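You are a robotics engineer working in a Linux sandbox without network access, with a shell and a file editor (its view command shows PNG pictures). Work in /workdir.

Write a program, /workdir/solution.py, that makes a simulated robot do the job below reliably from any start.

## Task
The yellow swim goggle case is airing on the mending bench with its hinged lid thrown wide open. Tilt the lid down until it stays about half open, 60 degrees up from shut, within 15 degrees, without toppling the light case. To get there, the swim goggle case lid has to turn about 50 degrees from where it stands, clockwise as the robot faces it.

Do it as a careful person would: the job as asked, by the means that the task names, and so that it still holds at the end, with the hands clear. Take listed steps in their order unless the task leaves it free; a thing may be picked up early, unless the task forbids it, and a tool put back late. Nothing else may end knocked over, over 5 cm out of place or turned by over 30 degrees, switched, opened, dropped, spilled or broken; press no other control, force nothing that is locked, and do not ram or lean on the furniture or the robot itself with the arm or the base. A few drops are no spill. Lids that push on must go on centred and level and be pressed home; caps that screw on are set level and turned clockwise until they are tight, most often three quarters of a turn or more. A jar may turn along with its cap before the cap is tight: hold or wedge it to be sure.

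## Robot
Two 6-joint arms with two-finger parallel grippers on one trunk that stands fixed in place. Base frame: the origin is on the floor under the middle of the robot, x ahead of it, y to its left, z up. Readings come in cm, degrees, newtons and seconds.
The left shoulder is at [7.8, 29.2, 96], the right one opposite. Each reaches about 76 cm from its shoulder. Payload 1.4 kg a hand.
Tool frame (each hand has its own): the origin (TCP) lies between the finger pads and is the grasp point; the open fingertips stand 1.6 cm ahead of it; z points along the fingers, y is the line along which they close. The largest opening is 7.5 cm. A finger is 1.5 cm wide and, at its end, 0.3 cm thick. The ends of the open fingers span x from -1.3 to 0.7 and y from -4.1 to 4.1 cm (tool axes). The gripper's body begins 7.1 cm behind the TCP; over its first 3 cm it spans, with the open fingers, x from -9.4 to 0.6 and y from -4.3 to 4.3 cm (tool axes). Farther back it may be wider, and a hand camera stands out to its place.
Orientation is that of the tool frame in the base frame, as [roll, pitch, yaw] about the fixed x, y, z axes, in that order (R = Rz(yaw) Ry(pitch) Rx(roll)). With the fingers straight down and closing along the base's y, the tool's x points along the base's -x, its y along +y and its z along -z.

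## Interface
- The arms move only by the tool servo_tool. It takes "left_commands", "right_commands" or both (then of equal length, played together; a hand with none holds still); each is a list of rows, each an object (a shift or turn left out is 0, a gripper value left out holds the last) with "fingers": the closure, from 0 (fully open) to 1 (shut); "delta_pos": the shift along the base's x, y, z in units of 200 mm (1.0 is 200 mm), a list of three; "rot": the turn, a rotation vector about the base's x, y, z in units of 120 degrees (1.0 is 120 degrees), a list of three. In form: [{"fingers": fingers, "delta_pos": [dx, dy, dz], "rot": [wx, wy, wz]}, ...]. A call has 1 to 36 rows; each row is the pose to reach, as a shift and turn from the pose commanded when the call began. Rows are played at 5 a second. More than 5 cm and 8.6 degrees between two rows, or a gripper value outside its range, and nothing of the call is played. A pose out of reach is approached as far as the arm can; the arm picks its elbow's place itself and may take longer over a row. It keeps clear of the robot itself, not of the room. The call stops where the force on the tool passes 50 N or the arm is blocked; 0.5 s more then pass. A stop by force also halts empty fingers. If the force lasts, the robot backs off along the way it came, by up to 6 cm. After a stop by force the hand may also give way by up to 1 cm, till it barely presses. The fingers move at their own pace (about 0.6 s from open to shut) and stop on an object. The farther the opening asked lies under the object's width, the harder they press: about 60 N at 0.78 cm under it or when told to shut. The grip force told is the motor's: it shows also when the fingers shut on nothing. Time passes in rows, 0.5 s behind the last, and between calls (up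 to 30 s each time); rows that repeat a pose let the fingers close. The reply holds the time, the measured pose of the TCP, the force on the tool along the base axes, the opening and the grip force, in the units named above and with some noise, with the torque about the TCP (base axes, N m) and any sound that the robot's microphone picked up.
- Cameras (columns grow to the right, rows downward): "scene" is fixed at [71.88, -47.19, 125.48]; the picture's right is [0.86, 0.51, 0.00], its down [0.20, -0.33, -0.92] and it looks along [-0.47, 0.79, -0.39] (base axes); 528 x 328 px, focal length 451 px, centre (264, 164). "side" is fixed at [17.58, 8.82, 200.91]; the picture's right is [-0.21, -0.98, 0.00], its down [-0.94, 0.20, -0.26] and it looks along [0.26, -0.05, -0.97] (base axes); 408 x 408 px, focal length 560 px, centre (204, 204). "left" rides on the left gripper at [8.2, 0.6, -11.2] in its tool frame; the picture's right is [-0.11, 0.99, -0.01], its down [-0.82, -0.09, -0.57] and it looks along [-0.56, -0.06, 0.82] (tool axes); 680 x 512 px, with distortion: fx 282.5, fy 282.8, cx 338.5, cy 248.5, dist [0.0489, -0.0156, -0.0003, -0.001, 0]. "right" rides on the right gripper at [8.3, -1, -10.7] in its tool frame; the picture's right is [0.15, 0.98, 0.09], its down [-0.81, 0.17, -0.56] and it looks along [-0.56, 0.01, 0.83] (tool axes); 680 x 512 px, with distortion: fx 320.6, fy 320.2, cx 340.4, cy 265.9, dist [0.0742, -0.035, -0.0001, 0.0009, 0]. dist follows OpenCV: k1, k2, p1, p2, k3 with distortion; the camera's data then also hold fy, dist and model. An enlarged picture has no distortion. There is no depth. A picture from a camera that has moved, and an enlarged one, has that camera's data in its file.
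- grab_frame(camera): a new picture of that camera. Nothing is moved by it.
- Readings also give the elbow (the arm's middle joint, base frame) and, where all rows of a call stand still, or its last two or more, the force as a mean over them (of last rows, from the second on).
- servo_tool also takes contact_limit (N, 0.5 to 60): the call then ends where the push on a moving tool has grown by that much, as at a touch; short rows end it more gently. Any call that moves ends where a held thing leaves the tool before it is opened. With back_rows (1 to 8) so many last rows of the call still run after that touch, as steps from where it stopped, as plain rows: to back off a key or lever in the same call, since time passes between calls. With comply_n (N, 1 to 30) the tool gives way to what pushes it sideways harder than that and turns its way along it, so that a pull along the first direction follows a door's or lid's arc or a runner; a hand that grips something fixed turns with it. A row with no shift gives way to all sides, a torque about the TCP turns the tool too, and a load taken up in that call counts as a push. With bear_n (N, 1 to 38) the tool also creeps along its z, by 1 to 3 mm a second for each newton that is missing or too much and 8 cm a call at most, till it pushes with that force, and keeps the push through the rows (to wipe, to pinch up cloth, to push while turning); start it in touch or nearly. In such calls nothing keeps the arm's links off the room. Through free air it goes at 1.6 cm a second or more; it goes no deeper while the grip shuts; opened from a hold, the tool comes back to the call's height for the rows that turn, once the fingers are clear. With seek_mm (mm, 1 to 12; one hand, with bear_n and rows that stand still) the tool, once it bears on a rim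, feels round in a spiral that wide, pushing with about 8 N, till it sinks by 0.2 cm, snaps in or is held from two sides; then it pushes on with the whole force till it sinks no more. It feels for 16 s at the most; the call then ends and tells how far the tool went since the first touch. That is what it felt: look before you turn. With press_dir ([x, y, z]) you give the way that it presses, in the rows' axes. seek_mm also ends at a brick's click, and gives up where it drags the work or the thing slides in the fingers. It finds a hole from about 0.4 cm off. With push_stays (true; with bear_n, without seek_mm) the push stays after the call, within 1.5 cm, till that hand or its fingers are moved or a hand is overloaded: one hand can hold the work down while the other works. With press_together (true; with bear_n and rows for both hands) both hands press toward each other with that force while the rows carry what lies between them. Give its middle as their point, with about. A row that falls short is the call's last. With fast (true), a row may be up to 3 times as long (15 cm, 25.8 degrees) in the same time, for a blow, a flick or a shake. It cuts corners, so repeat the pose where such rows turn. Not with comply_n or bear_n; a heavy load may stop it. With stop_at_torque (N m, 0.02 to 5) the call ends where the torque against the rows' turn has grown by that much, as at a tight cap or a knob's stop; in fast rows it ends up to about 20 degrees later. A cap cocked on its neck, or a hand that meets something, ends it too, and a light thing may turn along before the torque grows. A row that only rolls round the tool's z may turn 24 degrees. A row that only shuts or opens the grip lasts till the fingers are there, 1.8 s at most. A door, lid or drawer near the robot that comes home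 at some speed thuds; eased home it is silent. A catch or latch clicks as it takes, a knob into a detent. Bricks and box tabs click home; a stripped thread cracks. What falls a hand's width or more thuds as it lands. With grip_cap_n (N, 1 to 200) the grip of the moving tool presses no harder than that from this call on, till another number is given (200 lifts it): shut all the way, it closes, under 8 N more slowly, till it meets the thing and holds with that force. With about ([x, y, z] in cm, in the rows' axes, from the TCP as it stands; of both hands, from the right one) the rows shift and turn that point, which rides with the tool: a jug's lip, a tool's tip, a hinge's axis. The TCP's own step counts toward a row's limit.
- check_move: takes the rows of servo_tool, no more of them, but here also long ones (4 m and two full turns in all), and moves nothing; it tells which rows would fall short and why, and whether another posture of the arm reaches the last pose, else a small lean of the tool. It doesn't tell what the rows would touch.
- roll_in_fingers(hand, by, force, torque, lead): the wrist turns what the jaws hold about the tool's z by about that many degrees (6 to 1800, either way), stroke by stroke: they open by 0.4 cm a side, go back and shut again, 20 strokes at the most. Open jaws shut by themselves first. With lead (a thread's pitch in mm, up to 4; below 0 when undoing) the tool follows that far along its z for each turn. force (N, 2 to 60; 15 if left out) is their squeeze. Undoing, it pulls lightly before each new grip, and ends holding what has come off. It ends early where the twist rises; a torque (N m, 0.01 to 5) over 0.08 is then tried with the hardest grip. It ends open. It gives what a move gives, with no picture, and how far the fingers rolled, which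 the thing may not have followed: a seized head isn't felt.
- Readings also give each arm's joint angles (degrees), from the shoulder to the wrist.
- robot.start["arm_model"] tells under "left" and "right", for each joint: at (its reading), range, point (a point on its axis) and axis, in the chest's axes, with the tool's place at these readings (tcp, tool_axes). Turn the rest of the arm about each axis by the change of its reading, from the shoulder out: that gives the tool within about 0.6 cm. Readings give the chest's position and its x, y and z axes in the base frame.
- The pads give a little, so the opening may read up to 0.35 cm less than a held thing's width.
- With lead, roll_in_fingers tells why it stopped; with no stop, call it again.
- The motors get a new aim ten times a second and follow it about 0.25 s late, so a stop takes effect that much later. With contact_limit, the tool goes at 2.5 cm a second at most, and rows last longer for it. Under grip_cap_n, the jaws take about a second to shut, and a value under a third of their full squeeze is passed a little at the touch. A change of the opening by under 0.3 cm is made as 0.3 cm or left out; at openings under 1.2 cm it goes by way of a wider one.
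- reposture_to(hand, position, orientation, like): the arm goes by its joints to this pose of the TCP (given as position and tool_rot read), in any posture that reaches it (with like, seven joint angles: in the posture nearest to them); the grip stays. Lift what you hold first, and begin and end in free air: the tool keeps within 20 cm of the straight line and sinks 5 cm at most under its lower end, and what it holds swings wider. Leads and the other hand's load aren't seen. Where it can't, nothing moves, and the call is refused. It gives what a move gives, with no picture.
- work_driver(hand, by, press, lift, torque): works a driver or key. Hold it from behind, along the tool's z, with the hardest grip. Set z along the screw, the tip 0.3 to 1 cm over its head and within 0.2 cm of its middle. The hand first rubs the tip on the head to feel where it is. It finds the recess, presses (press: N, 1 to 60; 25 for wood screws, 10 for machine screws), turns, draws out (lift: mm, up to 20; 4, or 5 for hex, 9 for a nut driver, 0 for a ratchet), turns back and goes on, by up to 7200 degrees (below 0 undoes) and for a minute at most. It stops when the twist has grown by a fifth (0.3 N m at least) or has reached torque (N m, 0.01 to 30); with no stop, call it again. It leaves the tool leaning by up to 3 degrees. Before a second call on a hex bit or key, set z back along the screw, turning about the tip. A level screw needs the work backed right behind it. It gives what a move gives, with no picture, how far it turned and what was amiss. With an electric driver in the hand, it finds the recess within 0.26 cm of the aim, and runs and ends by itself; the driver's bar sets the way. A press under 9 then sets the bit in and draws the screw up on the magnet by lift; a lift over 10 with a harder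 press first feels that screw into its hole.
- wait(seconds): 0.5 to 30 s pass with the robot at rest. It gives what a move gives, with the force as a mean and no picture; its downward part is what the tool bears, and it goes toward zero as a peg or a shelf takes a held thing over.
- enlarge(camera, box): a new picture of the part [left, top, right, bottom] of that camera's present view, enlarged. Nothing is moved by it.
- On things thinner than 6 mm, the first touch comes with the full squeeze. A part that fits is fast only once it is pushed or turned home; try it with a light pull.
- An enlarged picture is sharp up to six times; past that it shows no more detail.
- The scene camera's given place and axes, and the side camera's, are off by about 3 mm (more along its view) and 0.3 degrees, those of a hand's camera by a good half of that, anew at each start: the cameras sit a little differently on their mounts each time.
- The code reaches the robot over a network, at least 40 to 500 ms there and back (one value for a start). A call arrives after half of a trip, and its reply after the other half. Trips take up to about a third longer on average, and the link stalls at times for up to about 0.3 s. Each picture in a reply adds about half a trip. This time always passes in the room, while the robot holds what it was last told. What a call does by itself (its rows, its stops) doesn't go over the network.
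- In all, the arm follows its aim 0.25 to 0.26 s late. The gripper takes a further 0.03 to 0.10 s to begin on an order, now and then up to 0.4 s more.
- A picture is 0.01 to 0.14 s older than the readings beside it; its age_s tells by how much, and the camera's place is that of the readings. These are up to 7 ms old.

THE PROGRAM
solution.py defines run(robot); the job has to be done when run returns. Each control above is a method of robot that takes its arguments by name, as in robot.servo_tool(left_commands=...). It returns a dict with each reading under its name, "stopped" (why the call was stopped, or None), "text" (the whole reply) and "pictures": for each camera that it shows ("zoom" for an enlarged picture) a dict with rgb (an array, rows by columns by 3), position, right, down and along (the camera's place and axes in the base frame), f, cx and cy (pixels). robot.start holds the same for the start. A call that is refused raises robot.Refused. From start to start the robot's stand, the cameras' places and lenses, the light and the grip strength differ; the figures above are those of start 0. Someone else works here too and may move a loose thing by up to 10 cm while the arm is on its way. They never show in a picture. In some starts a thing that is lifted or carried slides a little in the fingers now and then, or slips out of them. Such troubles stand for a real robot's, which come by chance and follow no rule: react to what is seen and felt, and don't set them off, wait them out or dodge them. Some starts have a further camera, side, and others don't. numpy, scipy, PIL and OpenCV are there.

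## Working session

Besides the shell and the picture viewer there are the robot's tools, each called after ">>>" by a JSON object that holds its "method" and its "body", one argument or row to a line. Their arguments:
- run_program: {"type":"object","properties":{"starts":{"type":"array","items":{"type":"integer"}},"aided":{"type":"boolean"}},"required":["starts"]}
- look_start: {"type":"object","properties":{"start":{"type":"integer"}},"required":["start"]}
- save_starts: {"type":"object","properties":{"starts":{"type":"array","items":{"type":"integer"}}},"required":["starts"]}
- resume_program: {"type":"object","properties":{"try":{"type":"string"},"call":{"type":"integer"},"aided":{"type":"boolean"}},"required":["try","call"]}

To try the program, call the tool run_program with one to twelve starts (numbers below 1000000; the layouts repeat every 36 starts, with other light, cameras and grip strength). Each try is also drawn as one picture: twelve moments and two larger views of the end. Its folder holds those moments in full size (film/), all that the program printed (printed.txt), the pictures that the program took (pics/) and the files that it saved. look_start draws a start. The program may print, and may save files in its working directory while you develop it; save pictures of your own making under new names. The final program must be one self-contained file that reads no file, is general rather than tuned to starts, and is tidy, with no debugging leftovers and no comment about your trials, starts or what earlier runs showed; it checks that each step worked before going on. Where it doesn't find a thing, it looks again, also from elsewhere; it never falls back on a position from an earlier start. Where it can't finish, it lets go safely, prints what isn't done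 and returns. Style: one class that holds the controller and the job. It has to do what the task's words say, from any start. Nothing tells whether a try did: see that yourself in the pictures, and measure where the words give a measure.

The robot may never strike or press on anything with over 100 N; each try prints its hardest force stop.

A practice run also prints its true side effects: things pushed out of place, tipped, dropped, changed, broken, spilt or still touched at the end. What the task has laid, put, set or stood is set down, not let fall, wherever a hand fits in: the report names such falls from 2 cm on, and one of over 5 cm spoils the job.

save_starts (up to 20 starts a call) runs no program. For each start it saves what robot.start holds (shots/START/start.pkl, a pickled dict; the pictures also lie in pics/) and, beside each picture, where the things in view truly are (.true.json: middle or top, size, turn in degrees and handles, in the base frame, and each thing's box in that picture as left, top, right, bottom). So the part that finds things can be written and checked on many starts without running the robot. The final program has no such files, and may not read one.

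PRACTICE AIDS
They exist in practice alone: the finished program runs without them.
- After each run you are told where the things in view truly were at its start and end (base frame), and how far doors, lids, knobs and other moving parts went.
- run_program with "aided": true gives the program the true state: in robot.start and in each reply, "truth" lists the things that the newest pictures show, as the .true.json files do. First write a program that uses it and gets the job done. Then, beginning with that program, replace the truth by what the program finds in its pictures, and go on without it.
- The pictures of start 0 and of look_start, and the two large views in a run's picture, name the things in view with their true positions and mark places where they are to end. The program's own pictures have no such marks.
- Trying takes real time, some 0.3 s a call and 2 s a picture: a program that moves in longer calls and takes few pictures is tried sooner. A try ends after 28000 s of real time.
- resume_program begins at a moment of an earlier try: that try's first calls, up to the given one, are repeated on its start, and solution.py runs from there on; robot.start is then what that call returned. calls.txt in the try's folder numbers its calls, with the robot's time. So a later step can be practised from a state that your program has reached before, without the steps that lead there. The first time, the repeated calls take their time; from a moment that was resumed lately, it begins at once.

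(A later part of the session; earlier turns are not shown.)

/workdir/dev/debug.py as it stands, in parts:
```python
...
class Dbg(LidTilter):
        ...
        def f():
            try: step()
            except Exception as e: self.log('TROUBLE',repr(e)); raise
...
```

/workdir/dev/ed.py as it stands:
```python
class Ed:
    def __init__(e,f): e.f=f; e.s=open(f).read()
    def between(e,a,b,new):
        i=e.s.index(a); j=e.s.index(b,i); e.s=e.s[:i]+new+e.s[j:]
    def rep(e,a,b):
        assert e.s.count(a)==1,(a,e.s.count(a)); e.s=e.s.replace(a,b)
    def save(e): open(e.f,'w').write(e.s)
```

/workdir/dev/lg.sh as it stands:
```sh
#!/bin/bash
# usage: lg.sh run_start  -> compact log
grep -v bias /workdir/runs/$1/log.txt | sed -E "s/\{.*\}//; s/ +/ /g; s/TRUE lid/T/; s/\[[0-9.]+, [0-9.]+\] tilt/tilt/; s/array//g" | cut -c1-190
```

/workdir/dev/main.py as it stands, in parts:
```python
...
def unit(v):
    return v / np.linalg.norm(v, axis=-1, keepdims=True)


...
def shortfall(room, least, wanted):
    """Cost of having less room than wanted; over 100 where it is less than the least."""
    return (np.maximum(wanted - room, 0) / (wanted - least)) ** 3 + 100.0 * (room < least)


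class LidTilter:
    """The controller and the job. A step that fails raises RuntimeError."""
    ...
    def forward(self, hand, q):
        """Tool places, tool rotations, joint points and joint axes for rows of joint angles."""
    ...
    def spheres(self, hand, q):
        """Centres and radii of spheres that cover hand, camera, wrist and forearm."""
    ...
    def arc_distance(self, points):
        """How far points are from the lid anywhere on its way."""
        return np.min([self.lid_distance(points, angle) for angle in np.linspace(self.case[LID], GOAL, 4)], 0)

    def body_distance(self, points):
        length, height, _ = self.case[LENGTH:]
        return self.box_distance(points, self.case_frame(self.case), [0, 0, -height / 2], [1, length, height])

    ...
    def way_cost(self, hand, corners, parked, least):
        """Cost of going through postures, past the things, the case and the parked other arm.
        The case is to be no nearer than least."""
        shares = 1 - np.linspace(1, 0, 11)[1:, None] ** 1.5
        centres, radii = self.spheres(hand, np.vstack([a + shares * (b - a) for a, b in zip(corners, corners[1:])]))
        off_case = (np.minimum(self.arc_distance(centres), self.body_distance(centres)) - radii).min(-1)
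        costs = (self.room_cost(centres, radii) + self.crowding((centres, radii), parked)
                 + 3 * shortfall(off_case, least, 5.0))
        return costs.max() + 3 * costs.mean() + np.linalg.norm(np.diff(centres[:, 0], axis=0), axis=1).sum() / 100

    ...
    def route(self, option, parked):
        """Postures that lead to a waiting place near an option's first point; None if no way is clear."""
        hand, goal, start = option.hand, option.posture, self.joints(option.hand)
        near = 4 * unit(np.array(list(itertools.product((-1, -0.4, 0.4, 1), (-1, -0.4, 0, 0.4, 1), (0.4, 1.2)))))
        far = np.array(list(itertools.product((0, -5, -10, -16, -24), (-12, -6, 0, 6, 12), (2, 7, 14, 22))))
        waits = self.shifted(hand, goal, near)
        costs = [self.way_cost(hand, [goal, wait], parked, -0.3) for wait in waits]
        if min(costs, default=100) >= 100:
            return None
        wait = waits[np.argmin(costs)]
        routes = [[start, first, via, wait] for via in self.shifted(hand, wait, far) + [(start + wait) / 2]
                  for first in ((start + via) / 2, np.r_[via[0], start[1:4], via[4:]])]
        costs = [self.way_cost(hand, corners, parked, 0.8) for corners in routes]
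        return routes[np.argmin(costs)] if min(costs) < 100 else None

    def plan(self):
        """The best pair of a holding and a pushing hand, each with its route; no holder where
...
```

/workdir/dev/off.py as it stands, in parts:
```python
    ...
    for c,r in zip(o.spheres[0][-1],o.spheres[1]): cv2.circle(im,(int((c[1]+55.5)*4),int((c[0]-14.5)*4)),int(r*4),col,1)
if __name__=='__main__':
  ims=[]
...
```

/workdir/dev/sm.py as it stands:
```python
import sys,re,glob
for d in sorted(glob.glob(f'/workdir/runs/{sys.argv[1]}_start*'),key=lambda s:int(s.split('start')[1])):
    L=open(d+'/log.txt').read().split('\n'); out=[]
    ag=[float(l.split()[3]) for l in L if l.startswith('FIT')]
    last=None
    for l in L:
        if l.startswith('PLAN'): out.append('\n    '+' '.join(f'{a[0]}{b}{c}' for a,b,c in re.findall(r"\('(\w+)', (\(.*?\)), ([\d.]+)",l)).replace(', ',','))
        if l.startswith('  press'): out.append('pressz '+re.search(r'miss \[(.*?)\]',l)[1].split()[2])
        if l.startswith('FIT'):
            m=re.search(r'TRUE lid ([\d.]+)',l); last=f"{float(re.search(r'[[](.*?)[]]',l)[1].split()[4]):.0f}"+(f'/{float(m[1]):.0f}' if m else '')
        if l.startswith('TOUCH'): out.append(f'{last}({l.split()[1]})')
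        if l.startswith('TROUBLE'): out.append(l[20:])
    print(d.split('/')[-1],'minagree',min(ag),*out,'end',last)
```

```bash
cd /workdir && python3 -W ignore dev/sm.py 012; bash dev/lg.sh 012_start8 | sed -n 18,48p
```

```text
012_start1 minagree 0.75 
    l(60,26,-45)6.01 r(-45,30,0,0.2)3.15 pressz -0.13 111/110(21.5) 98/97(1.5) 80/77(-1.0) 67/64(-1.5) 61/58(1.0) end 65/65
012_start4 minagree 0.77 
    l(50,26,-45)5.03 r(15,30,0,0.4)0.17 pressz -0. 110/110(15.5) 94/93(6.0) 78/76(5.5) 68/66(4.5) 63/62(4.0) end 63/62
012_start6 minagree 0.72 
    l(70,32,-30)2.78 r(0,30,0,0.4)0.11 pressz 0.17 105/105(21.5) 94/94(1.0) 75/75(2.0) 66/65(1.5) end 65/65
012_start8 minagree 0.77 
    r(50,20,-75)4.67 l(0,30,0,0.4)0.11 pressz -0.44 111/110(22.5) 92/91(6.0) 75/74(6.0) 65/64(5.0) 
    r(40,20,-75)2.02 l(15,20,0,0.4)0.06 pressz -0.47 79/78(24.5) 69/68(3.0) 59/58(4.0) end 60/58
012_start17 minagree 0.77 
    l(80,26,-60)0.05 r(0,30,0,0.4)0.11 pressz -0.18 110/110(18.5) 105/104(-4.0) 83/81(-3.0) 70/69(-3.5) 61/60(-4.5) end 60/60
012_start18 minagree 0.74 
    r(70,20,-75)0.65 l(0,30,0,0.4)0.11 pressz -0.27 111/110(24.5) 101/101(-3.0) 84/82(-3.0) 71/68(-3.0) 63/60(-4.5) end 60/60
 move 48.2 right [ 62.61 2.05 103.73] miss [ 0.08 -0.07 -0.36] lag [-0.3 -1. 0.6 -0.8 -0.5 0.3] T 110.0 front -22 [63.1, 6.3] tilt 0
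FIT 6 True 0.78 [ 63.3 6.62 101.99 -21.9 110.84 5.51 1.76 0.75 0.51] T 110.0 front -22 [63.1, 6.3] tilt 0
 press 54.0 right [ 62.49 2.15 101.96] miss [-0.07 0.05 -0.44] lag [-0.3 1.8 0.9 3.9 0.2 -0.7] T 110.0 front -22 [63.1, 6.3] tilt 0
FIT 7 True 0.78 [ 63.37 6.64 101.96 -21.54 110.85 5.51 1.76 0.75 0.51] T 110.0 front -22 [63.1, 6.3] tilt 0
 move 57.5 left [ 38.96 19.54 115.1 ] miss [ 0.1 -0.04 -0.29] lag [ 0.1 0.2 0.6 -0.5 0. 0.2] T 110.0 front -22 [63.1, 6.3] tilt 0
 move 59.8 left [ 44.84 12.43 107.45] miss [ 0. -0.04 -0.28] lag [ 0.1 0.4 0.4 -0.5 0.1 0.3] T 110.0 front -22 [63.1, 6.2] tilt 0
FIT 8 True 0.79 [ 63.45 6.66 101.96 -21.28 112.01 5.51 1.76 0.75 0.51] T 110.0 front -22 [63.1, 6.2] tilt 0
 move 62.8 left [ 49.56 10.53 105.66] miss [ 0.03 0.02 -0.21] lag [-0.1 0.4 -0.4 -0.7 -0.3 0.1] T 110.0 front -22 [63.1, 6.2] tilt 0
FIT 9 True 0.79 [ 63.46 6.66 101.96 -21.39 112.13 5.5 1.76 0.75 0.51] T 110.0 front -22 [63.1, 6.2] tilt 0
 move 66.8 left [ 53.38 8.17 104.12] miss [ 0.05 -0.09 -0.13] lag [ 0.2 0.6 -0.7 -0.1 0.3 -0.1] T 110.0 front -22 [63.1, 6.2] tilt 0
FIT 10 True 0.78 [ 63.45 6.53 101.98 -21.14 110.9 5.5 1.76 0.75 0.51] T 110.0 front -22 [63.1, 6.2] tilt 0
TOUCH 22.5
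 move 71.7 left [ 55.56 7.25 105.4 ] miss [0. 0.03 0.04] lag [-0.1 0.7 -0.6 0.3 -0.1 -0.1] T 91.1 front -22 [63.1, 6.2] tilt 0
FIT 11 True 0.77 [ 63.47 6.63 101.95 -20.85 92.06 5.49 1.76 0.75 0.51] T 91.1 front -22 [63.1, 6.2] tilt 0
TOUCH 6.0
 move 75.1 left [ 56.6 6.87 106.27] miss [ 0.04 -0.05 0. ] lag [-0.2 0.6 -0.6 0.6 -0. 0.2] T 73.7 front -22 [63.1, 6.2] tilt 0
FIT 12 True 0.78 [ 63.43 6.65 101.93 -20.89 74.58 5.49 1.77 0.75 0.51] T 73.7 front -22 [63.1, 6.2] tilt 0
TOUCH 6.0
 move 78.0 left [ 57.26 6.73 106.56] miss [ 0. 0.06 -0.11] lag [-0.1 0.6 -0.5 0.5 0.2 0.1] T 63.9 front -22 [63.1, 6.2] tilt 0
FIT 13 True 0.83 [ 63.42 6.64 101.93 -21.14 65.48 5.49 1.77 0.75 0.51] T 63.9 front -22 [63.1, 6.2] tilt 0
TOUCH 5.0
 move 83.4 left [ 49.43 10.61 105.96] miss [-0.01 0.02 -0.01] lag [-0.2 -0.7 0.2 -0.2 -0.3 -0.2] T 63.9 front -22 [63.1, 6.2] tilt 0
 move 85.1 left [ 44.94 12.59 108.18] miss [ 0.05 -0.05 0.21] lag [ 0.2 -0.7 0.6 0.6 0.2 0.3] T 63.9 front -22 [63.1, 6.2] tilt 0
 move 87.4 left [ 38.74 19.77 115.64] miss [-0.17 0.02 0.01] lag [-0.2 -0.3 -0.7 0.7 -0.2 -0.5] T 63.9 front -22 [63.1, 6.2] tilt 0
 move 89.8 left [ 30.55 24.67 122.51] miss [-0.31 0.07 0.37] lag [-0.1 -0.3 -0.2 0.3 0. -0.4] T 63.9 front -22 [63.1, 6.2] tilt 0
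 move 93.7 right [ 62.42 2.03 103.89] miss [-0.01 -0.08 -0.56] lag [-0.2 -0.9 -0.7 0.5 0.2 0.4] T 63.9 front -22 [63.2, 6.2] tilt 0
 move 96.4 right [ 64.49 4.01 105.68] miss [ 0.04 -0.05 0.15] lag [ 0.2 0.7 -0.5 0.4 0.1 0. ] T 64.6 front -23 [63.2, 6.5] tilt 0
 move 102.4 right [ 37.57 2.33 128.15] miss [-0.09 -0.15 0.62] lag [ 0.2 -0.6 0.4 0.4 0.2 0.4] T 77.6 front -24 [63.1, 6.6] tilt 0
 move 105.7 right [ 34.81 -13.61 121.32] miss [-0.13 0.02 0.1 ] lag [-0.2 -0.7 0.6 0.1 -0.1 -0.2] T 77.6 front -24 [63.1, 6.6] tilt 0
 move 109.1 right [ 31.8 -23.47 119.81] miss [-0.23 -0.04 -0.02] lag [-0.1 -0.2 0.4 0.2 0.1 0.1] T 77.6 front -24 [63.1, 6.6] tilt 0
 move 110.2 left [ 30.42 25.12 122.34] miss [-0.2 0.23 0.25] lag [ 0.3 -0.1 0.5 0.4 0.6 0.2] T 77.6 front -24 [63.1, 6.6] tilt 0
```

```bash
cd /workdir/dev && cat > off3.py <<'E'
import sys,glob,pickle,time
from main import *
from multiprocessing import Pool
np.set_printoptions(precision=1, suppress=True, linewidth=200)
def one(f):
    j=LidTilter.__new__(LidTilter); vars(j).update(pickle.load(open(f,'rb')))
    t=time.process_time()
    try: hold,push=j.plan()
    except RuntimeError as e: return f+str(e)
    s=f.split('/')[-2]+' %.0fs '%(time.process_time()-t)
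    for o in (hold,push):
        if not o: s+='NONE '; continue
        cs=list(o.route)+[o.posture]; s+=f'| {o.hand[0]}{o.setting} '.replace(', ',',')
        a_,b_=[],[]
        for a,b in zip(cs,cs[1:]):
            c,r=j.spheres(o.hand,np.linspace(a,b,150))
            off=(np.minimum(j.arc_distance(c),j.body_distance(c))-r).min(-1)
            origin,dist=j.free
            room=(ndimage.map_coordinates(dist,np.moveaxis(c-origin,-1,0),order=1,mode='nearest')-r).min(-1)
            a_.append(off.min()); b_.append(room.min())
        P=j.forward(o.hand,np.array(cs))[0]
        s+=f'case{np.r_[a_[-2:],off[-1]]} room{np.r_[min(b_[:-1]),b_[-1],room[-1]]} w{P[-2]-P[-1]} '
    return ' '.join(s.split())
if __name__=='__main__':
    fs=[sorted(glob.glob(d+'/survey*.pkl'))[0] for r in sys.argv[1:] for d in sorted(glob.glob(f'../runs/{r}_start*'))]
    print('\n'.join(Pool(4).map(one,fs)))
E
nproc; OMP_NUM_THREADS=1 python3 -W ignore off3.py 009 010 012; grep -h bias ../runs/012_start8/log.txt | sed -n 4,8p;  grep -h bias ../runs/012_start1/log.txt | sed -n 4,8p; bash lg.sh 012_start1 | tail -9
```

```text
2
009_start10 4s | l(40,45,-60) case[2.7 1.3 1.3] room[2.9 2.9 3.6] w[1.7 2.1 3. ] | r(15,30,0,0.2) case[4.6 1.5 1.5] room[21.2 17.8 17.8] w[-2.2 -3.1 1.4]
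009_start11 3s | l(50,14,-75) case[1.8 0.9 0.9] room[3.9 1.2 1.2] w[-3. 2.2 1.4] | r(15,20,-50,0.4) case[4.6 1.5 1.5] room[18.7 15.1 15.1] w[-3.6 -1. 1.4]
009_start8 4s | r(40,20,-75) case[1.5 0.7 0.8] room[3. 2.5 2.5] w[1.1 0.6 3.8] | l(15,30,0,0.2) case[4.5 1.5 1.5] room[6. 6. 6.7] w[-2.7 2.6 1.4]
010_start1 3s | l(60,26,-45) case[ 1. -0.2 0.4] room[1.6 0.6 0.6] w[ 1.1 -0.6 3.8] | r(-45,30,0,0.2) case[2.2 1.5 1.5] room[3.4 1.5 1.5] w[-3.4 1.7 1.1]
010_start13 5s | r(70,26,-45) case[2.6 0.5 0.5] room[5.8 5.5 5.9] w[ 0.1 -3.7 1.4] | l(0,30,0,0.4) case[4.8 1.5 1.5] room[11.5 11.6 11.6] w[-3.7 0.7 1.4]
010_start14 3s | r(60,20,-75) case[3.3 1.2 1.2] room[4.7 4.5 4.5] w[-1.4 -3.6 1.1] | l(0,30,0,0.4) case[4.8 1.5 1.5] room[11.7 9.9 9.9] w[-2.6 2.7 1.4]
010_start16 4s | l(60,20,-90) case[3.2 0.9 0.9] room[4.3 4.2 4.6] w[-1.9 3.2 1.4] | r(15,30,0,0.4) case[4.9 1.6 1.6] room[17. 14.7 14.7] w[-2.5 -2.8 1.4]
010_start2 4s | l(80,26,-60) case[3.5 1.4 1.4] room[16.3 15.5 15.5] w[-0.9 3.1 2.3] | r(0,30,0,0.4) case[4.8 1.5 1.5] room[9.7 9.3 9.4] w[-1.1 -3.7 1.1]
010_start4 4s | l(50,26,-45) case[ 1.6 -0.2 0. ] room[0.7 0.7 1.2] w[1.6 0.5 3.6] | r(15,30,0,0.4) case[4.7 1.5 1.5] room[20.7 18.2 18.2] w[-2.7 -2.6 1.4]
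010_start7 3s | l(100,26,-75) case[3.1 1.3 1.3] room[13.4 11. 11. ] w[-0. 2.7 3. ] | r(-45,20,50,0.4) case[5.1 1.6 1.6] room[4.6 4.6 5.1] w[-3.3 -1.7 1.5]
010_start9 4s | r(70,26,-75) case[3.3 1.1 1.1] room[3.1 3.1 5.7] w[ 0.3 -3.7 1.4] | l(0,30,0,0.4) case[4.8 1.5 1.5] room[ 9. 11.9 11.9] w[-3.7 0.6 1.4]
012_start1 3s | l(60,26,-45) case[ 1. -0.1 0.4] room[2.4 0.5 0.5] w[ 1.1 -0.6 3.8] | r(-45,30,0,0.2) case[2.2 1.5 1.5] room[3.6 1.5 1.5] w[-3.4 1.7 1.1]
012_start17 5s | l(80,26,-60) case[3.9 1.2 1.2] room[5.4 5.3 5.8] w[2.9 1.4 2.3] | r(0,30,0,0.4) case[4.9 1.5 1.5] room[15. 18.6 18.6] w[-3.8 -0.3 1.1]
012_start18 5s | r(70,20,-75) case[2.8 0.9 0.9] room[3.8 3.8 3.9] w[-1.5 -3.5 1.1] | l(0,30,0,0.4) case[4.8 1.5 1.5] room[7.6 7.7 7.7] w[-3.7 0.8 1.4]
012_start4 4s | l(50,26,-45) case[ 1.6 -0.2 0. ] room[2.2 1.9 1.9] w[1.6 0.5 3.6] | r(15,30,0,0.4) case[4.7 1.5 1.5] room[20.7 18.2 18.2] w[-2.7 -2.6 1.4]
012_start6 3s | l(70,32,-30) case[2.9 0.2 0.2] room[3.1 3.2 3.6] w[2. 1.8 3. ] | r(0,30,0,0.4) case[4.8 1.5 1.5] room[8.2 8.1 8.4] w[-2.5 -2.8 1.4]
012_start8 5s | r(50,20,-75) case[ 1. -0. 0.6] room[0.9 0.9 1.1] w[1.1 0.6 3.8] | l(0,30,0,0.4) case[4.7 1.5 1.5] room[13. 12.4 12.4] w[-3.4 1.5 1.5]
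      bias [array([ 1.3, -0. , -2. , -3.9,  2.2, -1.3]), array([-0.4,  0.2, -0.1, -1.3, -0.8,  0.2])]
      bias [array([ 0.9,  0.9, -2.5, -3.8,  3.3, -1.8]), array([-0.4,  0.2, -0. , -1.7, -0.8, -0.1])]
      bias [array([ 1. ,  0.9, -2.6, -3.5,  3.4, -2.4]), array([-0.4,  0.2, -0. , -1.9, -0.8, -0. ])]
      bias [array([ 0.9,  0.9, -2.4, -2.8,  3.7, -2.6]), array([-0.4,  0.1, -0.1, -1.8, -0.8,  0.1])]
      bias [array([ 0.8,  0.9, -2.4, -2.9,  3.9, -3. ]), array([-0.3,  0.2,  0.1, -1.3, -0.4,  0.7])]
      bias [array([-0.4, -0. ,  0.1, -1.4, -2.5,  1.2]), array([-0.3, -0.3, -0.7,  5.1,  2.3, -2. ])]
      bias [array([-0.4, -0. ,  0.2, -1.5, -2.4,  1.2]), array([ 0. , -0. , -1.4,  4.1,  2.9, -2. ])]
      bias [array([-0.4, -0. ,  0.2, -1.4, -2.3,  0.9]), array([ 0. ,  0.1, -1.5,  4.8,  3.2, -2.2])]
      bias [array([-0.5, -0.1,  0.2, -1.2, -2.1,  0.7]), array([ 0.1,  0.1, -1.3,  4.6,  3.3, -2. ])]
      bias [array([-0.8, -0.5,  0.7, -2.2, -1.7, -0.1]), array([ 0.1,  0.1, -1.2,  4.6,  2.6, -2.2])]
 move 96.8 right [ 30.07 -25.36 122.21] miss [-0.18 -0.07 0.14] lag [-0.1 -0. -0.8 0.7 0. -0.3] T 57.3 front 49 [66.5, -6.3] tilt 1
 move 100.8 left [63.65 -2.63 99.44] miss [ 0.09 0.17 -0.52] lag [-0.1 -1.1 -0.2 0.2 0.2 -0.2] T 57.3 front 49 [66.5, -6.2] tilt 1
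 move 103.3 left [ 64.76 -3.16 102.33] miss [ 0.01 -0.01 0.07] lag [-0.2 0.8 -0.5 0.4 -0.3 -0.2] T 64.7 front 52 [66.7, -6.7] tilt 1
 move 109.0 left [ 40.84 3.52 123.99] miss [-0.08 0.04 -0.27] lag [ 0.1 -0.6 -0. 0.2 0.2 0.1] T 64.7 front 52 [66.7, -6.7] tilt 1
 move 112.0 left [ 35.47 17.75 121.81] miss [-0.13 0.08 0.06] lag [-0.2 -0.2 0.2 0.4 -0.2 -0.1] T 64.7 front 52 
 move 115.1 left [ 31.03 24.59 120.64] miss [-0.24 0.11 0.02] lag [-0.3 -0. -0. 0.5 -0.5 -0.4] T 64.7 front 52 
 move 116.2 left [ 31.23 24.67 120.34] miss [ 0.24 -0.11 -0.32] lag [-0.2 0.4 -0.9 0.7 -0.3 -0.2] T 64.7 front 52 
 move 116.2 right [ 30.67 -25.07 122.07] miss [ 0.25 0.17 -0.14] lag [-0.3 0.2 -0.7 -0.2 -0.1 0.1] T 64.7 front 52 
FIT 15 True 0.76 [66.74 -6.79 97.43 51.71 65.42 5.72 1.77 0.77 0.51] T 64.7 front 52 
```

```bash
cd /workdir/dev && cat > e.py <<'E'
from ed import Ed
e=Ed('main.py')
e.rep('''shares = 1 - np.linspace(1, 0, 11)[1:, None] ** 1.5''','''shares = 1 - np.linspace(1, 0, 15)[1:, None] ** 1.7''')
e.rep('''                 + 3 * shortfall(off_case, least, 5.0))''','''                 + 3 * shortfall(off_case, least, 5.0) + 2 * np.maximum(2.5 - off_case, 0) ** 2)''')
e.rep('''        near = 4 * unit(np.array(list(itertools.product((-1, -0.4, 0.4, 1), (-1, -0.4, 0, 0.4, 1), (0.4, 1.2)))))
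''','''        leans = (-1, -0.4, 0, 0.4, 1)
        near = np.array([(3 + 3 * rise) * unit(np.array([outward, leftward, rise]))
                         for outward, leftward, rise in itertools.product(leans, leans, (0.4, 1.2))])
''')
e.save()
E
python3 e.py; OMP_NUM_THREADS=1 python3 -W ignore off3.py 009 010 012
```

```text
009_start10 4s | l(40,45,-60) case[3.3 1.3 1.3] room[3.7 3.6 3.6] w[-0. -0. 4.2] | r(15,30,0,0.2) case[4.7 1.5 1.5] room[21.3 17.8 17.8] w[-2.3 -3.2 1.5]
009_start11 3s | l(50,14,-75) case[3. 0.9 0.9] room[2.9 1.2 1.2] w[-2. 3.5 1.1] | r(15,20,-50,0.4) case[4.8 1.5 1.5] room[18.8 15.1 15.1] w[-3.8 -1.1 1.5]
009_start8 4s | r(40,20,-75) case[3.8 0.7 0.8] room[2.9 2.5 2.5] w[0. 0. 6.6] | l(15,30,0,0.2) case[4.7 1.5 1.5] room[6. 6. 6.7] w[-2.8 2.8 1.5]
010_start1 3s | l(60,26,-45) case[4. 0.3 0.4] room[0.8 0. 0.6] w[1. 1.8 6.3] | r(-45,30,0,0.2) case[3.1 1.4 1.5] room[4.1 1.5 1.5] w[-4.5 2.3 4.3]
010_start13 5s | r(70,26,-45) case[3.3 0.5 0.5] room[5.1 5. 5.9] w[ 1.5 -3.6 1.6] | l(0,30,0,0.4) case[6.3 1.5 1.5] room[13.6 11.6 11.6] w[-4.9 -1. 4.3]
010_start14 3s | r(60,20,-75) case[4.8 1.2 1.2] room[4.8 4.5 4.5] w[-1.8 -4.7 4.3] | l(0,30,0,0.4) case[5. 1.5 1.5] room[11.8 9.9 9.9] w[-2.8 2.8 1.5]
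010_start16 4s | l(60,20,-90) case[3.3 0.9 0.9] room[4.3 4.2 4.6] w[-2. 3.4 1.5] | r(15,30,0,0.4) case[5.1 1.6 1.6] room[17.1 14.7 14.7] w[-2.6 -2.9 1.5]
010_start2 4s | l(80,26,-60) case[5.3 1.4 1.4] room[16.5 15.5 15.5] w[-1.4 4.8 4.3] | r(0,30,0,0.4) case[5. 1.5 1.5] room[9.7 9.3 9.4] w[-1.2 -3.9 1.1]
010_start4 4s | l(50,26,-45) case[ 2.5 -0.3 0. ] room[0.7 0.7 1.2] w[-1.8 1. 6.3] | r(15,30,0,0.4) case[4.9 1.5 1.5] room[20.9 18.2 18.2] w[-2.8 -2.7 1.5]
010_start7 3s | l(100,26,-75) case[4.6 1.3 1.3] room[15.8 11. 11. ] w[-2. 4.6 4.3] | r(-45,20,50,0.4) case[6.3 1.6 1.6] room[4.5 4.5 5.1] w[-3.8 -1.9 5.1]
010_start9 5s | r(70,26,-75) case[3.5 1.1 1.1] room[3. 3. 5.7] w[ 0.3 -3.9 1.5] | l(0,30,0,0.4) case[5. 1.5 1.5] room[ 9. 11.9 11.9] w[-3.9 0.6 1.5]
012_start1 3s | l(60,26,-45) case[4.1 0.3 0.4] room[1.5 0.5 0.5] w[1. 1.8 6.3] | r(-45,30,0,0.2) case[4.6 1.5 1.5] room[4. 1.5 1.5] w[-4.4 0.3 4.9]
012_start17 5s | l(80,26,-60) case[5.2 1.2 1.2] room[6.5 5.4 5.8] w[4.5 2.2 4.3] | r(0,30,0,0.4) case[5.1 1.5 1.5] room[15.1 18.6 18.6] w[-4. -0.3 1.1]
012_start18 5s | r(70,20,-75) case[5.6 0.9 0.9] room[3.8 3. 3.9] w[ 4.6 -2. 4.3] | l(0,30,0,0.4) case[5. 1.5 1.5] room[7.7 7.7 7.7] w[-3.8 0.9 1.5]
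012_start4 4s | l(50,26,-45) case[ 4.1 -0.3 0. ] room[2.7 1.9 1.9] w[2.7 0.8 6. ] | r(15,30,0,0.4) case[4.9 1.5 1.5] room[20.9 18.2 18.2] w[-2.8 -2.7 1.5]
012_start6 4s | l(70,32,-30) case[4.9 0.2 0.2] room[2.7 2.7 3.6] w[1.9 3.8 5.1] | r(0,30,0,0.4) case[5. 1.5 1.5] room[8.3 8. 8.4] w[-2.6 -3. 1.5]
012_start8 4s | r(40,14,-75) case[3.2 0.6 1. ] room[1.3 1. 1.4] w[-1.8 -1. 6.3] | l(15,30,0,0.2) case[4.7 1.5 1.5] room[9.2 9.2 9.7] w[-2.8 2.8 1.5]
```

```bash
cd /workdir && cat dev/main.py dev/debug.py > solution.py && tail -1 solution.py
```

```text
NOSIDE=False
```

>>> {"method": "run_program", "body": {
  "starts": [37,73,40,76,44,0,3,5,12,15,19,42],
  "aided": true
}}

```text
start 37: the program ran to its end; ended at 125 s after 104 calls; force stops 0; side effects: flip tipped; pump tipped; thread blue tipped; flip was pushed out of place; thread blue was pushed out of place; pump was pushed out of place; picture: runs/013_start37/film.png
truly, at the start (base frame, cm): swim goggle case lid middle [62.8, -10.5, 99.6], turned to 110.0 degrees (shut 0.0, open 110.0); body lotion bottle middle [50.4, -22.8, 100.6], turned -60.0 degrees; body lotion pump middle [50.0, -23.0, 110.2], slid to -0.0 (shut 0.0, open 1.3); bubble bath bottle middle [55.6, 9.7, 100.6], turned 16.0 degrees; bubble bath flip lid middle [55.7, 9.6, 108.3], turned to -0.0 degrees (shut 0.0, open 150.0); thread spool middle [67.2, -32.4, 96.1], turned 149.0 degrees; swim goggle case middle [66.5, -6.3, 95.5], turned 140.0 degrees; thread spool middle [71.0, -22.2, 96.1], turned 138.0 degrees; size tab middle [71.0, -10.0, 93.4], turned -104.0 degrees
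truly, at the end (base frame, cm): swim goggle case lid middle [62.9, -11.0, 101.0], turned to 62.1 degrees (shut 0.0, open 110.0); body lotion bottle middle [59.3, -22.9, 96.2], turned -91.0 degrees; bubble bath flip lid middle [60.7, -6.0, 98.9], turned to 0.0 degrees (shut 0.0, open 150.0); bubble bath bottle middle [57.5, 0.6, 96.9], turned 27.0 degrees
truly, parts that move: swim goggle case lid turns from 0 (shut) to 110 (open) degrees: 110 at the start, 62.1 to 110 on the way, 62.1 at the end; body lotion pump slides from 0 (shut) to 13 (open) mm: -0 at the start, -0 to -0 on the way, -0 at the end; bubble bath flip lid turns from 0 (shut) to 150 (open) degrees: -0 at the start, -0 to -0 on the way, 0 at the end; shuttle cover turns from 0 (shut) to 80 (open) degrees: -0 at the start, -0 to -0 on the way, -0 at the end; stitch count dial turns from 0 (shut) to 90 (open) degrees: 0 at the start, 0 to 0 on the way, 0 at the end; thread tension dial turns from 0 (shut) to 180 (open) degrees: 90 at the start, 90 to 90 on the way, 90 at the end; sewing machine power switch turns from -10 (shut) to 10 (open) degrees: -10 at the start, -10 to -10 on the way, -10 at the end
Trouble: the case has moved.
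Done: the lid stands 63 degrees open; 60 were asked for.

start 73: the program ran to its end; ended at 100 s after 90 calls; force stops 0; side effects: none; picture: runs/013_start73/film.png
truly, at the start (base frame, cm): swim goggle case lid middle [62.8, -10.5, 99.6], turned to 110.0 degrees (shut 0.0, open 110.0); body lotion bottle middle [50.4, -22.8, 100.6], turned -60.0 degrees; body lotion pump middle [50.1, -23.0, 110.2], slid to -0.0 (shut 0.0, open 1.3); bubble bath bottle middle [55.6, 9.7, 100.6], turned 16.0 degrees; bubble bath flip lid middle [55.7, 9.6, 108.3], turned to -0.0 degrees (shut 0.0, open 150.0); thread spool middle [67.2, -32.4, 96.1], turned 149.0 degrees; swim goggle case middle [66.5, -6.3, 95.5], turned 140.0 degrees; thread spool middle [71.0, -22.2, 96.1], turned 138.0 degrees; size tab middle [71.0, -10.0, 93.4], turned -104.0 degrees
truly, at the end (base frame, cm): swim goggle case lid middle [64.5, -8.5, 101.0], turned to 60.7 degrees (shut 0.0, open 110.0); body lotion pump middle [50.1, -23.0, 110.2], slid to -0.0 (shut 0.0, open 1.3); body lotion bottle middle [50.4, -22.8, 100.6], turned -60.0 degrees; bubble bath flip lid middle [55.7, 9.6, 108.3], turned to -0.0 degrees (shut 0.0, open 150.0); bubble bath bottle middle [55.6, 9.7, 100.6], turned 16.0 degrees
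truly, parts that move: swim goggle case lid turns from 0 (shut) to 110 (open) degrees: 110 at the start, 60.2 to 110 on the way, 60.7 at the end; body lotion pump slides from 0 (shut) to 13 (open) mm: -0 at the start, -0 to -0 on the way, -0 at the end; bubble bath flip lid turns from 0 (shut) to 150 (open) degrees: -0 at the start, -0 to -0 on the way, -0 at the end; stitch count dial turns from 0 (shut) to 90 (open) degrees: 0 at the start, 0 to 0 on the way, 0 at the end; sewing machine power switch turns from -10 (shut) to 10 (open) degrees: -10 at the start, -10 to -10 on the way, -10 at the end
Done: the lid stands 62 degrees open; 60 were asked for.

start 40: the program ran to its end; ended at 97 s after 90 calls; force stops 0; side effects: none; picture: runs/013_start40/film.png
truly, at the start (base frame, cm): swim goggle case lid middle [61.1, -9.2, 94.7], turned to 110.0 degrees (shut 0.0, open 110.0); white wash bottle middle [57.9, 16.5, 98.6], turned -39.0 degrees; swim goggle case middle [65.8, -6.2, 90.5], turned 124.0 degrees; thread spool middle [75.0, -24.1, 91.0], turned 157.0 degrees; empty bobbin middle [78.4, -30.4, 89.0], turned -134.0 degrees; size tab middle [77.0, -13.3, 88.5], turned -158.0 degrees; thread spool middle [80.6, -23.2, 91.0], turned -178.0 degrees; sewing tape measure middle [79.9, -46.2, 89.2], turned -144.0 degrees; lint roller middle [80.5, -55.4, 91.2], turned 176.0 degrees
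truly, at the end (base frame, cm): swim goggle case lid middle [63.2, -8.0, 96.0], turned to 62.1 degrees (shut 0.0, open 110.0); white wash bottle middle [57.9, 16.5, 98.6], turned -39.0 degrees
truly, parts that move: swim goggle case lid turns from 0 (shut) to 110 (open) degrees: 110 at the start, 61.7 to 110 on the way, 62.1 at the end; stitch count dial turns from 0 (shut) to 90 (open) degrees: 0 at the start, 0 to 0 on the way, 0 at the end; sewing machine power switch turns from -10 (shut) to 10 (open) degrees: -10 at the start, -10 to -10 on the way, -10 at the end; sewing machine run switch turns from -10 (shut) to 10 (open) degrees: -10 at the start, -10 to -10 on the way, -10 at the end; shuttle cover turns from 0 (shut) to 80 (open) degrees: -0 at the start, -0 to -0 on the way, -0 at the end; thread tension dial turns from 0 (shut) to 180 (open) degrees: 90 at the start, 90 to 90 on the way, 90 at the end
Done: the lid stands 63 degrees open; 60 were asked for.

start 76: the program ran to its end; ended at 91 s after 90 calls; force stops 0; side effects: none; picture: runs/013_start76/film.png
truly, at the start (base frame, cm): swim goggle case lid middle [61.1, -9.2, 94.7], turned to 110.0 degrees (shut 0.0, open 110.0); white wash bottle middle [57.9, 16.5, 98.6], turned -39.0 degrees; swim goggle case middle [65.8, -6.2, 90.5], turned 124.0 degrees; thread spool middle [75.0, -24.1, 91.0], turned 157.0 degrees; empty bobbin middle [78.4, -30.4, 89.0], turned -134.0 degrees; size tab middle [77.0, -13.3, 88.5], turned -158.0 degrees; thread spool middle [80.6, -23.2, 91.0], turned -178.0 degrees; sewing tape measure middle [79.9, -46.2, 89.2], turned -144.0 degrees; lint roller middle [80.5, -55.4, 91.2], turned 176.0 degrees
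truly, at the end (base frame, cm): swim goggle case lid middle [63.4, -8.1, 96.0], turned to 62.1 degrees (shut 0.0, open 110.0); white wash bottle middle [57.9, 16.5, 98.6], turned -39.0 degrees
truly, parts that move: swim goggle case lid turns from 0 (shut) to 110 (open) degrees: 110 at the start, 61.3 to 110 on the way, 62.1 at the end; stitch count dial turns from 0 (shut) to 90 (open) degrees: 0 at the start, 0 to 0 on the way, 0 at the end; sewing machine power switch turns from -10 (shut) to 10 (open) degrees: -10 at the start, -10 to -10 on the way, -10 at the end; sewing machine run switch turns from -10 (shut) to 10 (open) degrees: -10 at the start, -10 to -10 on the way, -10 at the end; shuttle cover turns from 0 (shut) to 80 (open) degrees: -0 at the start, -0 to -0 on the way, -0 at the end; thread tension dial turns from 0 (shut) to 180 (open) degrees: 90 at the start, 90 to 90 on the way, 90 at the end
Done: the lid stands 62 degrees open; 60 were asked for.

start 44: the program ran to its end; ended at 103 s after 90 calls; force stops 0; side effects: none; picture: runs/013_start44/film.png
truly, at the start (base frame, cm): swim goggle case lid middle [58.2, 8.3, 104.4], turned to 110.0 degrees (shut 0.0, open 110.0); fabric dye box middle [58.6, 31.6, 107.0], turned -128.0 degrees; vinegar bottle middle [55.2, -18.7, 111.5], turned 125.0 degrees; swim goggle case middle [63.1, 6.3, 100.4], turned 68.0 degrees
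truly, at the end (base frame, cm): swim goggle case lid middle [60.4, 7.4, 105.7], turned to 61.8 degrees (shut 0.0, open 110.0); vinegar bottle middle [55.2, -18.7, 111.5], turned 125.0 degrees; fabric dye box middle [58.6, 31.6, 107.0], turned -128.0 degrees; dry shampoo can middle [69.0, -16.8, 109.2], turned -68.0 degrees; swim goggle case middle [63.2, 6.3, 100.4], turned 68.0 degrees
truly, parts that move: swim goggle case lid turns from 0 (shut) to 110 (open) degrees: 110 at the start, 61.8 to 110 on the way, 61.8 at the end; stitch count dial turns from 0 (shut) to 90 (open) degrees: 0 at the start, 0 to 0 on the way, 0 at the end; sewing machine power switch turns from -10 (shut) to 10 (open) degrees: -10 at the start, -10 to -10 on the way, -10 at the end; sewing machine run switch turns from -10 (shut) to 10 (open) degrees: -10 at the start, -10 to -10 on the way, -10 at the end
Done: the lid stands 64 degrees open; 60 were asked for.

start 0: the program ran to its end; ended at 104 s after 90 calls; force stops 0; side effects: none; picture: runs/013_start0/film.png
truly, at the start (base frame, cm): swim goggle case lid middle [55.6, 7.5, 87.1], turned to 110.0 degrees (shut 0.0, open 110.0); fabric dye box middle [54.1, -18.1, 87.4], turned 14.0 degrees; swim goggle case middle [58.7, 3.7, 83.5], turned 39.0 degrees; thread spool middle [62.6, -8.8, 84.1], turned -157.0 degrees; coat button middle [63.4, 10.8, 81.8], turned -156.0 degrees; thread spool middle [64.6, -2.3, 84.1], turned 179.0 degrees; size tab middle [66.1, 9.2, 81.8], turned -71.0 degrees
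truly, at the end (base frame, cm): swim goggle case lid middle [57.0, 5.7, 88.2], turned to 60.7 degrees (shut 0.0, open 110.0); fabric dye box middle [54.1, -18.1, 87.4], turned 14.0 degrees
truly, parts that move: swim goggle case lid turns from 0 (shut) to 110 (open) degrees: 110 at the start, 60.7 to 110 on the way, 60.7 at the end; sewing machine power switch turns from -10 (shut) to 10 (open) degrees: -10 at the start, -10 to -10 on the way, -10 at the end; stitch count dial turns from 0 (shut) to 90 (open) degrees: 0 at the start, 0 to 0 on the way, 0 at the end; sewing machine run switch turns from -10 (shut) to 10 (open) degrees: -10 at the start, -10 to -10 on the way, -10 at the end; shuttle cover turns from 0 (shut) to 80 (open) degrees: -0 at the start, -0 to -0 on the way, -0 at the end
Done: the lid stands 62 degrees open; 60 were asked for.

start 3: the program ran to its end; ended at 110 s after 84 calls; force stops 0; side effects: none; picture: runs/013_start3/film.png
truly, at the start (base frame, cm): swim goggle case lid middle [58.2, -3.1, 104.1], turned to 108.4 degrees (shut 0.0, open 110.0); lint roller middle [70.7, -51.1, 100.3], turned 140.0 degrees
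truly, at the end (base frame, cm): swim goggle case lid middle [60.2, -4.8, 105.4], turned to 64.0 degrees (shut 0.0, open 110.0); thread spool middle [66.4, -16.8, 100.3], turned 148.0 degrees; swim goggle case middle [62.9, -6.8, 99.6], turned 54.0 degrees
truly, parts that move: swim goggle case lid turns from 0 (shut) to 110 (open) degrees: 108.4 at the start, 64 to 110 on the way, 64 at the end; sewing machine power switch turns from -10 (shut) to 10 (open) degrees: -10 at the start, -10 to -10 on the way, -10 at the end; sewing machine run switch turns from -10 (shut) to 10 (open) degrees: -10 at the start, -10 to -10 on the way, -10 at the end; stitch count dial turns from 0 (shut) to 90 (open) degrees: 0 at the start, 0 to 0 on the way, 0 at the end; sewing machine handwheel turns from 0 (shut) to 360 (open) degrees: 0 at the start, 0 to 0 on the way, 0 at the end
Done: the lid stands 65 degrees open; 60 were asked for.

start 5: the program ran to its end; ended at 103 s after 89 calls; force stops 0; side effects: none; picture: runs/013_start5/film.png
truly, at the start (base frame, cm): swim goggle case lid middle [56.2, 0.7, 82.7], turned to 110.0 degrees (shut 0.0, open 110.0); thread spool middle [57.6, -22.1, 79.5], turned 156.0 degrees; thread spool middle [59.2, -17.5, 79.5], turned -140.0 degrees; swim goggle case middle [58.8, -3.4, 79.1], turned 33.0 degrees; empty bobbin middle [65.3, -12.1, 77.8], turned -161.0 degrees; empty bobbin middle [68.2, -16.7, 77.8], turned 124.0 degrees; sewing tape measure middle [63.5, -34.0, 78.0], turned -146.0 degrees; coat button middle [68.6, 0.2, 77.4], turned 150.0 degrees
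truly, at the end (base frame, cm): swim goggle case lid middle [57.4, -1.2, 83.8], turned to 60.1 degrees (shut 0.0, open 110.0)
truly, parts that move: swim goggle case lid turns from 0 (shut) to 110 (open) degrees: 110 at the start, 60.1 to 110 on the way, 60.1 at the end; sewing machine run switch turns from -10 (shut) to 10 (open) degrees: -10 at the start, -10 to -10 on the way, -10 at the end; bobbin winder slides from 0 (shut) to 13 (open) mm: 0 at the start, 0 to 0 on the way, 0 at the end; sewing machine power switch turns from -10 (shut) to 10 (open) degrees: -10 at the start, -10 to -10 on the way, -10 at the end; sewing machine handwheel turns from 0 (shut) to 360 (open) degrees: 0 at the start, 0 to 0 on the way, 0 at the end; stitch count dial turns from 0 (shut) to 90 (open) degrees: 0 at the start, 0 to 0 on the way, 0 at the end; shuttle cover turns from 0 (shut) to 80 (open) degrees: -0 at the start, -0 to -0 on the way, -0 at the end
Done: the lid stands 61 degrees open; 60 were asked for.

start 12: the program ran to its end; ended at 136 s after 90 calls; force stops 0; side effects: none; picture: runs/013_start12/film.png
truly, at the start (base frame, cm): swim goggle case lid middle [52.5, 8.0, 82.0], turned to 110.0 degrees (shut 0.0, open 110.0); white wash bottle middle [48.0, 30.1, 85.6], turned -177.0 degrees; swim goggle case middle [56.2, 5.0, 78.4], turned 51.0 degrees; thread spool middle [57.8, -14.3, 78.9], turned -177.0 degrees; thread spool middle [60.9, -4.5, 78.9], turned -144.0 degrees; cocktail napkin middle [65.3, 24.3, 76.8], its own corners [[56.6, 32.7, 76.8], [56.8, 16.1, 76.8], [73.4, 16.1, 76.8], [73.3, 32.7, 76.8]], 100% lying open; coat button middle [65.8, 10.5, 76.8], turned -145.0 degrees; iron-on patch middle [55.6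, 51.3, 76.8], turned 161.0 degrees
truly, at the end (base frame, cm): swim goggle case lid middle [54.2, 6.6, 83.1], turned to 62.6 degrees (shut 0.0, open 110.0); white wash bottle middle [48.0, 30.1, 85.6], turned -177.0 degrees
truly, parts that move: swim goggle case lid turns from 0 (shut) to 110 (open) degrees: 110 at the start, 62.6 to 110 on the way, 62.6 at the end; sewing machine run switch turns from -10 (shut) to 10 (open) degrees: -10 at the start, -10 to -10 on the way, -10 at the end; sewing machine power switch turns from -10 (shut) to 10 (open) degrees: -10 at the start, -10 to -10 on the way, -10 at the end; stitch count dial turns from 0 (shut) to 90 (open) degrees: 0 at the start, 0 to 0 on the way, 0 at the end; bobbin winder slides from 0 (shut) to 13 (open) mm: 0 at the start, 0 to 0 on the way, 0 at the end
Done: the lid stands 63 degrees open; 60 were asked for.

start 15: the program ran to its end; ended at 86 s after 88 calls; force stops 0; side effects: none; picture: runs/013_start15/film.png
truly, at the start (base frame, cm): swim goggle case lid middle [43.9, 5.1, 82.3], turned to 110.0 degrees (shut 0.0, open 110.0); night cream jar middle [48.6, 24.8, 82.0], turned 141.0 degrees; swim goggle case middle [47.6, 1.8, 78.7], turned 48.0 degrees; bubble bath flip lid middle [55.2, -8.0, 92.0], turned to -0.0 degrees (shut 0.0, open 150.0); bubble bath bottle middle [55.3, -8.0, 84.3], turned -122.0 degrees; thread spool middle [55.7, -15.4, 79.2], turned -160.0 degrees; thread spool middle [61.3, -16.8, 79.2], turned -167.0 degrees; cocktail napkin middle [67.2, 12.7, 77.0], its own corners [[59.2, 21.8, 77.0], [58.0, 5.2, 77.0], [74.7, 3.9, 77.0], [75.8, 20.5, 77.0]], 100% lying open; size tab middle [61.1, -5.8, 77.0], turned -74.0 degrees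; iron-on patch middle [59.6, 40.1, 77.0], turned -178.0 degrees
truly, at the end (base frame, cm): swim goggle case lid middle [45.6, 3.7, 83.5], turned to 65.0 degrees (shut 0.0, open 110.0); night cream jar middle [48.6, 24.8, 82.0], turned 141.0 degrees; bubble bath flip lid middle [55.2, -8.0, 92.0], turned to -0.0 degrees (shut 0.0, open 150.0)
truly, parts that move: swim goggle case lid turns from 0 (shut) to 110 (open) degrees: 110 at the start, 65 to 110 on the way, 65 at the end; bubble bath flip lid turns from 0 (shut) to 150 (open) degrees: -0 at the start, -0 to -0 on the way, -0 at the end; sewing machine run switch turns from -10 (shut) to 10 (open) degrees: -10 at the start, -10 to -10 on the way, -10 at the end; sewing machine power switch turns from -10 (shut) to 10 (open) degrees: -10 at the start, -10 to -10 on the way, -10 at the end; stitch count dial turns from 0 (shut) to 90 (open) degrees: 0 at the start, 0 to 0 on the way, 0 at the end
Done: the lid stands 65 degrees open; 60 were asked for.

start 19: the program ran to its end; ended at 99 s after 75 calls; force stops 0; side effects: none; picture: runs/013_start19/film.png
truly, at the start (base frame, cm): swim goggle case lid middle [50.3, -3.6, 86.8], turned to 102.6 degrees (shut 0.0, open 110.0); allergy tablets box middle [54.2, 16.4, 85.5], turned 68.0 degrees; swim goggle case middle [55.1, -3.6, 82.7], turned 90.0 degrees; thread spool middle [69.2, -8.7, 83.2], turned 138.0 degrees
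truly, at the end (base frame, cm): swim goggle case lid middle [52.2, -3.6, 87.7], turned to 63.5 degrees (shut 0.0, open 110.0); allergy tablets box middle [54.2, 16.4, 85.5], turned 68.0 degrees
truly, parts that move: swim goggle case lid turns from 0 (shut) to 110 (open) degrees: 102.6 at the start, 63.5 to 102.7 on the way, 63.5 at the end; sewing machine run switch turns from -10 (shut) to 10 (open) degrees: -10 at the start, -10 to -10 on the way, -10 at the end; sewing machine power switch turns from -10 (shut) to 10 (open) degrees: -10 at the start, -10 to -10 on the way, -10 at the end; stitch count dial turns from 0 (shut) to 90 (open) degrees: 0 at the start, 0 to 0 on the way, 0 at the end; bobbin winder slides from 0 (shut) to 13 (open) mm: 0 at the start, 0 to 0 on the way, 0 at the end
Done: the lid stands 64 degrees open; 60 were asked for.

start 42: the program ran to its end; ended at 84 s after 90 calls; force stops 0; side effects: none; picture: runs/013_start42/film.png
truly, at the start (base frame, cm): swim goggle case lid middle [59.0, -4.7, 101.9], turned to 104.5 degrees (shut 0.0, open 110.0); pain relief box middle [54.2, 20.0, 100.2], turned -168.0 degrees; toilet roll middle [59.5, -26.7, 100.9], turned -85.0 degrees; thread spool middle [70.0, -28.7, 98.2], turned -133.0 degrees; swim goggle case middle [63.1, -1.4, 97.5], turned 128.0 degrees; thread spool middle [65.2, -14.9, 98.2], turned 165.0 degrees
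truly, at the end (base frame, cm): swim goggle case lid middle [60.8, -3.3, 102.9], turned to 60.5 degrees (shut 0.0, open 110.0); pain relief box middle [54.2, 20.0, 100.2], turned -168.0 degrees; toilet roll middle [59.5, -26.7, 100.9], turned -85.0 degrees; thread spool middle [65.2, -14.9, 98.2], turned 165.0 degrees
truly, parts that move: swim goggle case lid turns from 0 (shut) to 110 (open) degrees: 104.5 at the start, 60.5 to 104.6 on the way, 60.5 at the end; thread tension dial turns from 0 (shut) to 180 (open) degrees: 90 at the start, 90 to 90 on the way, 90 at the end; stitch count dial turns from 0 (shut) to 90 (open) degrees: 0 at the start, 0 to 0 on the way, 0 at the end; sewing machine run switch turns from -10 (shut) to 10 (open) degrees: -10 at the start, -10 to -10 on the way, -10 at the end; bobbin winder slides from 0 (shut) to 14 (open) mm: 0 at the start, 0 to 0 on the way, 0 at the end; shuttle cover turns from 0 (shut) to 80 (open) degrees: -0 at the start, -0 to -0 on the way, -0 at the end; sewing machine power switch turns from -10 (shut) to 10 (open) degrees: -10 at the start, -10 to -10 on the way, -10 at the end
Done: the lid stands 61 degrees open; 60 were asked for.
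```

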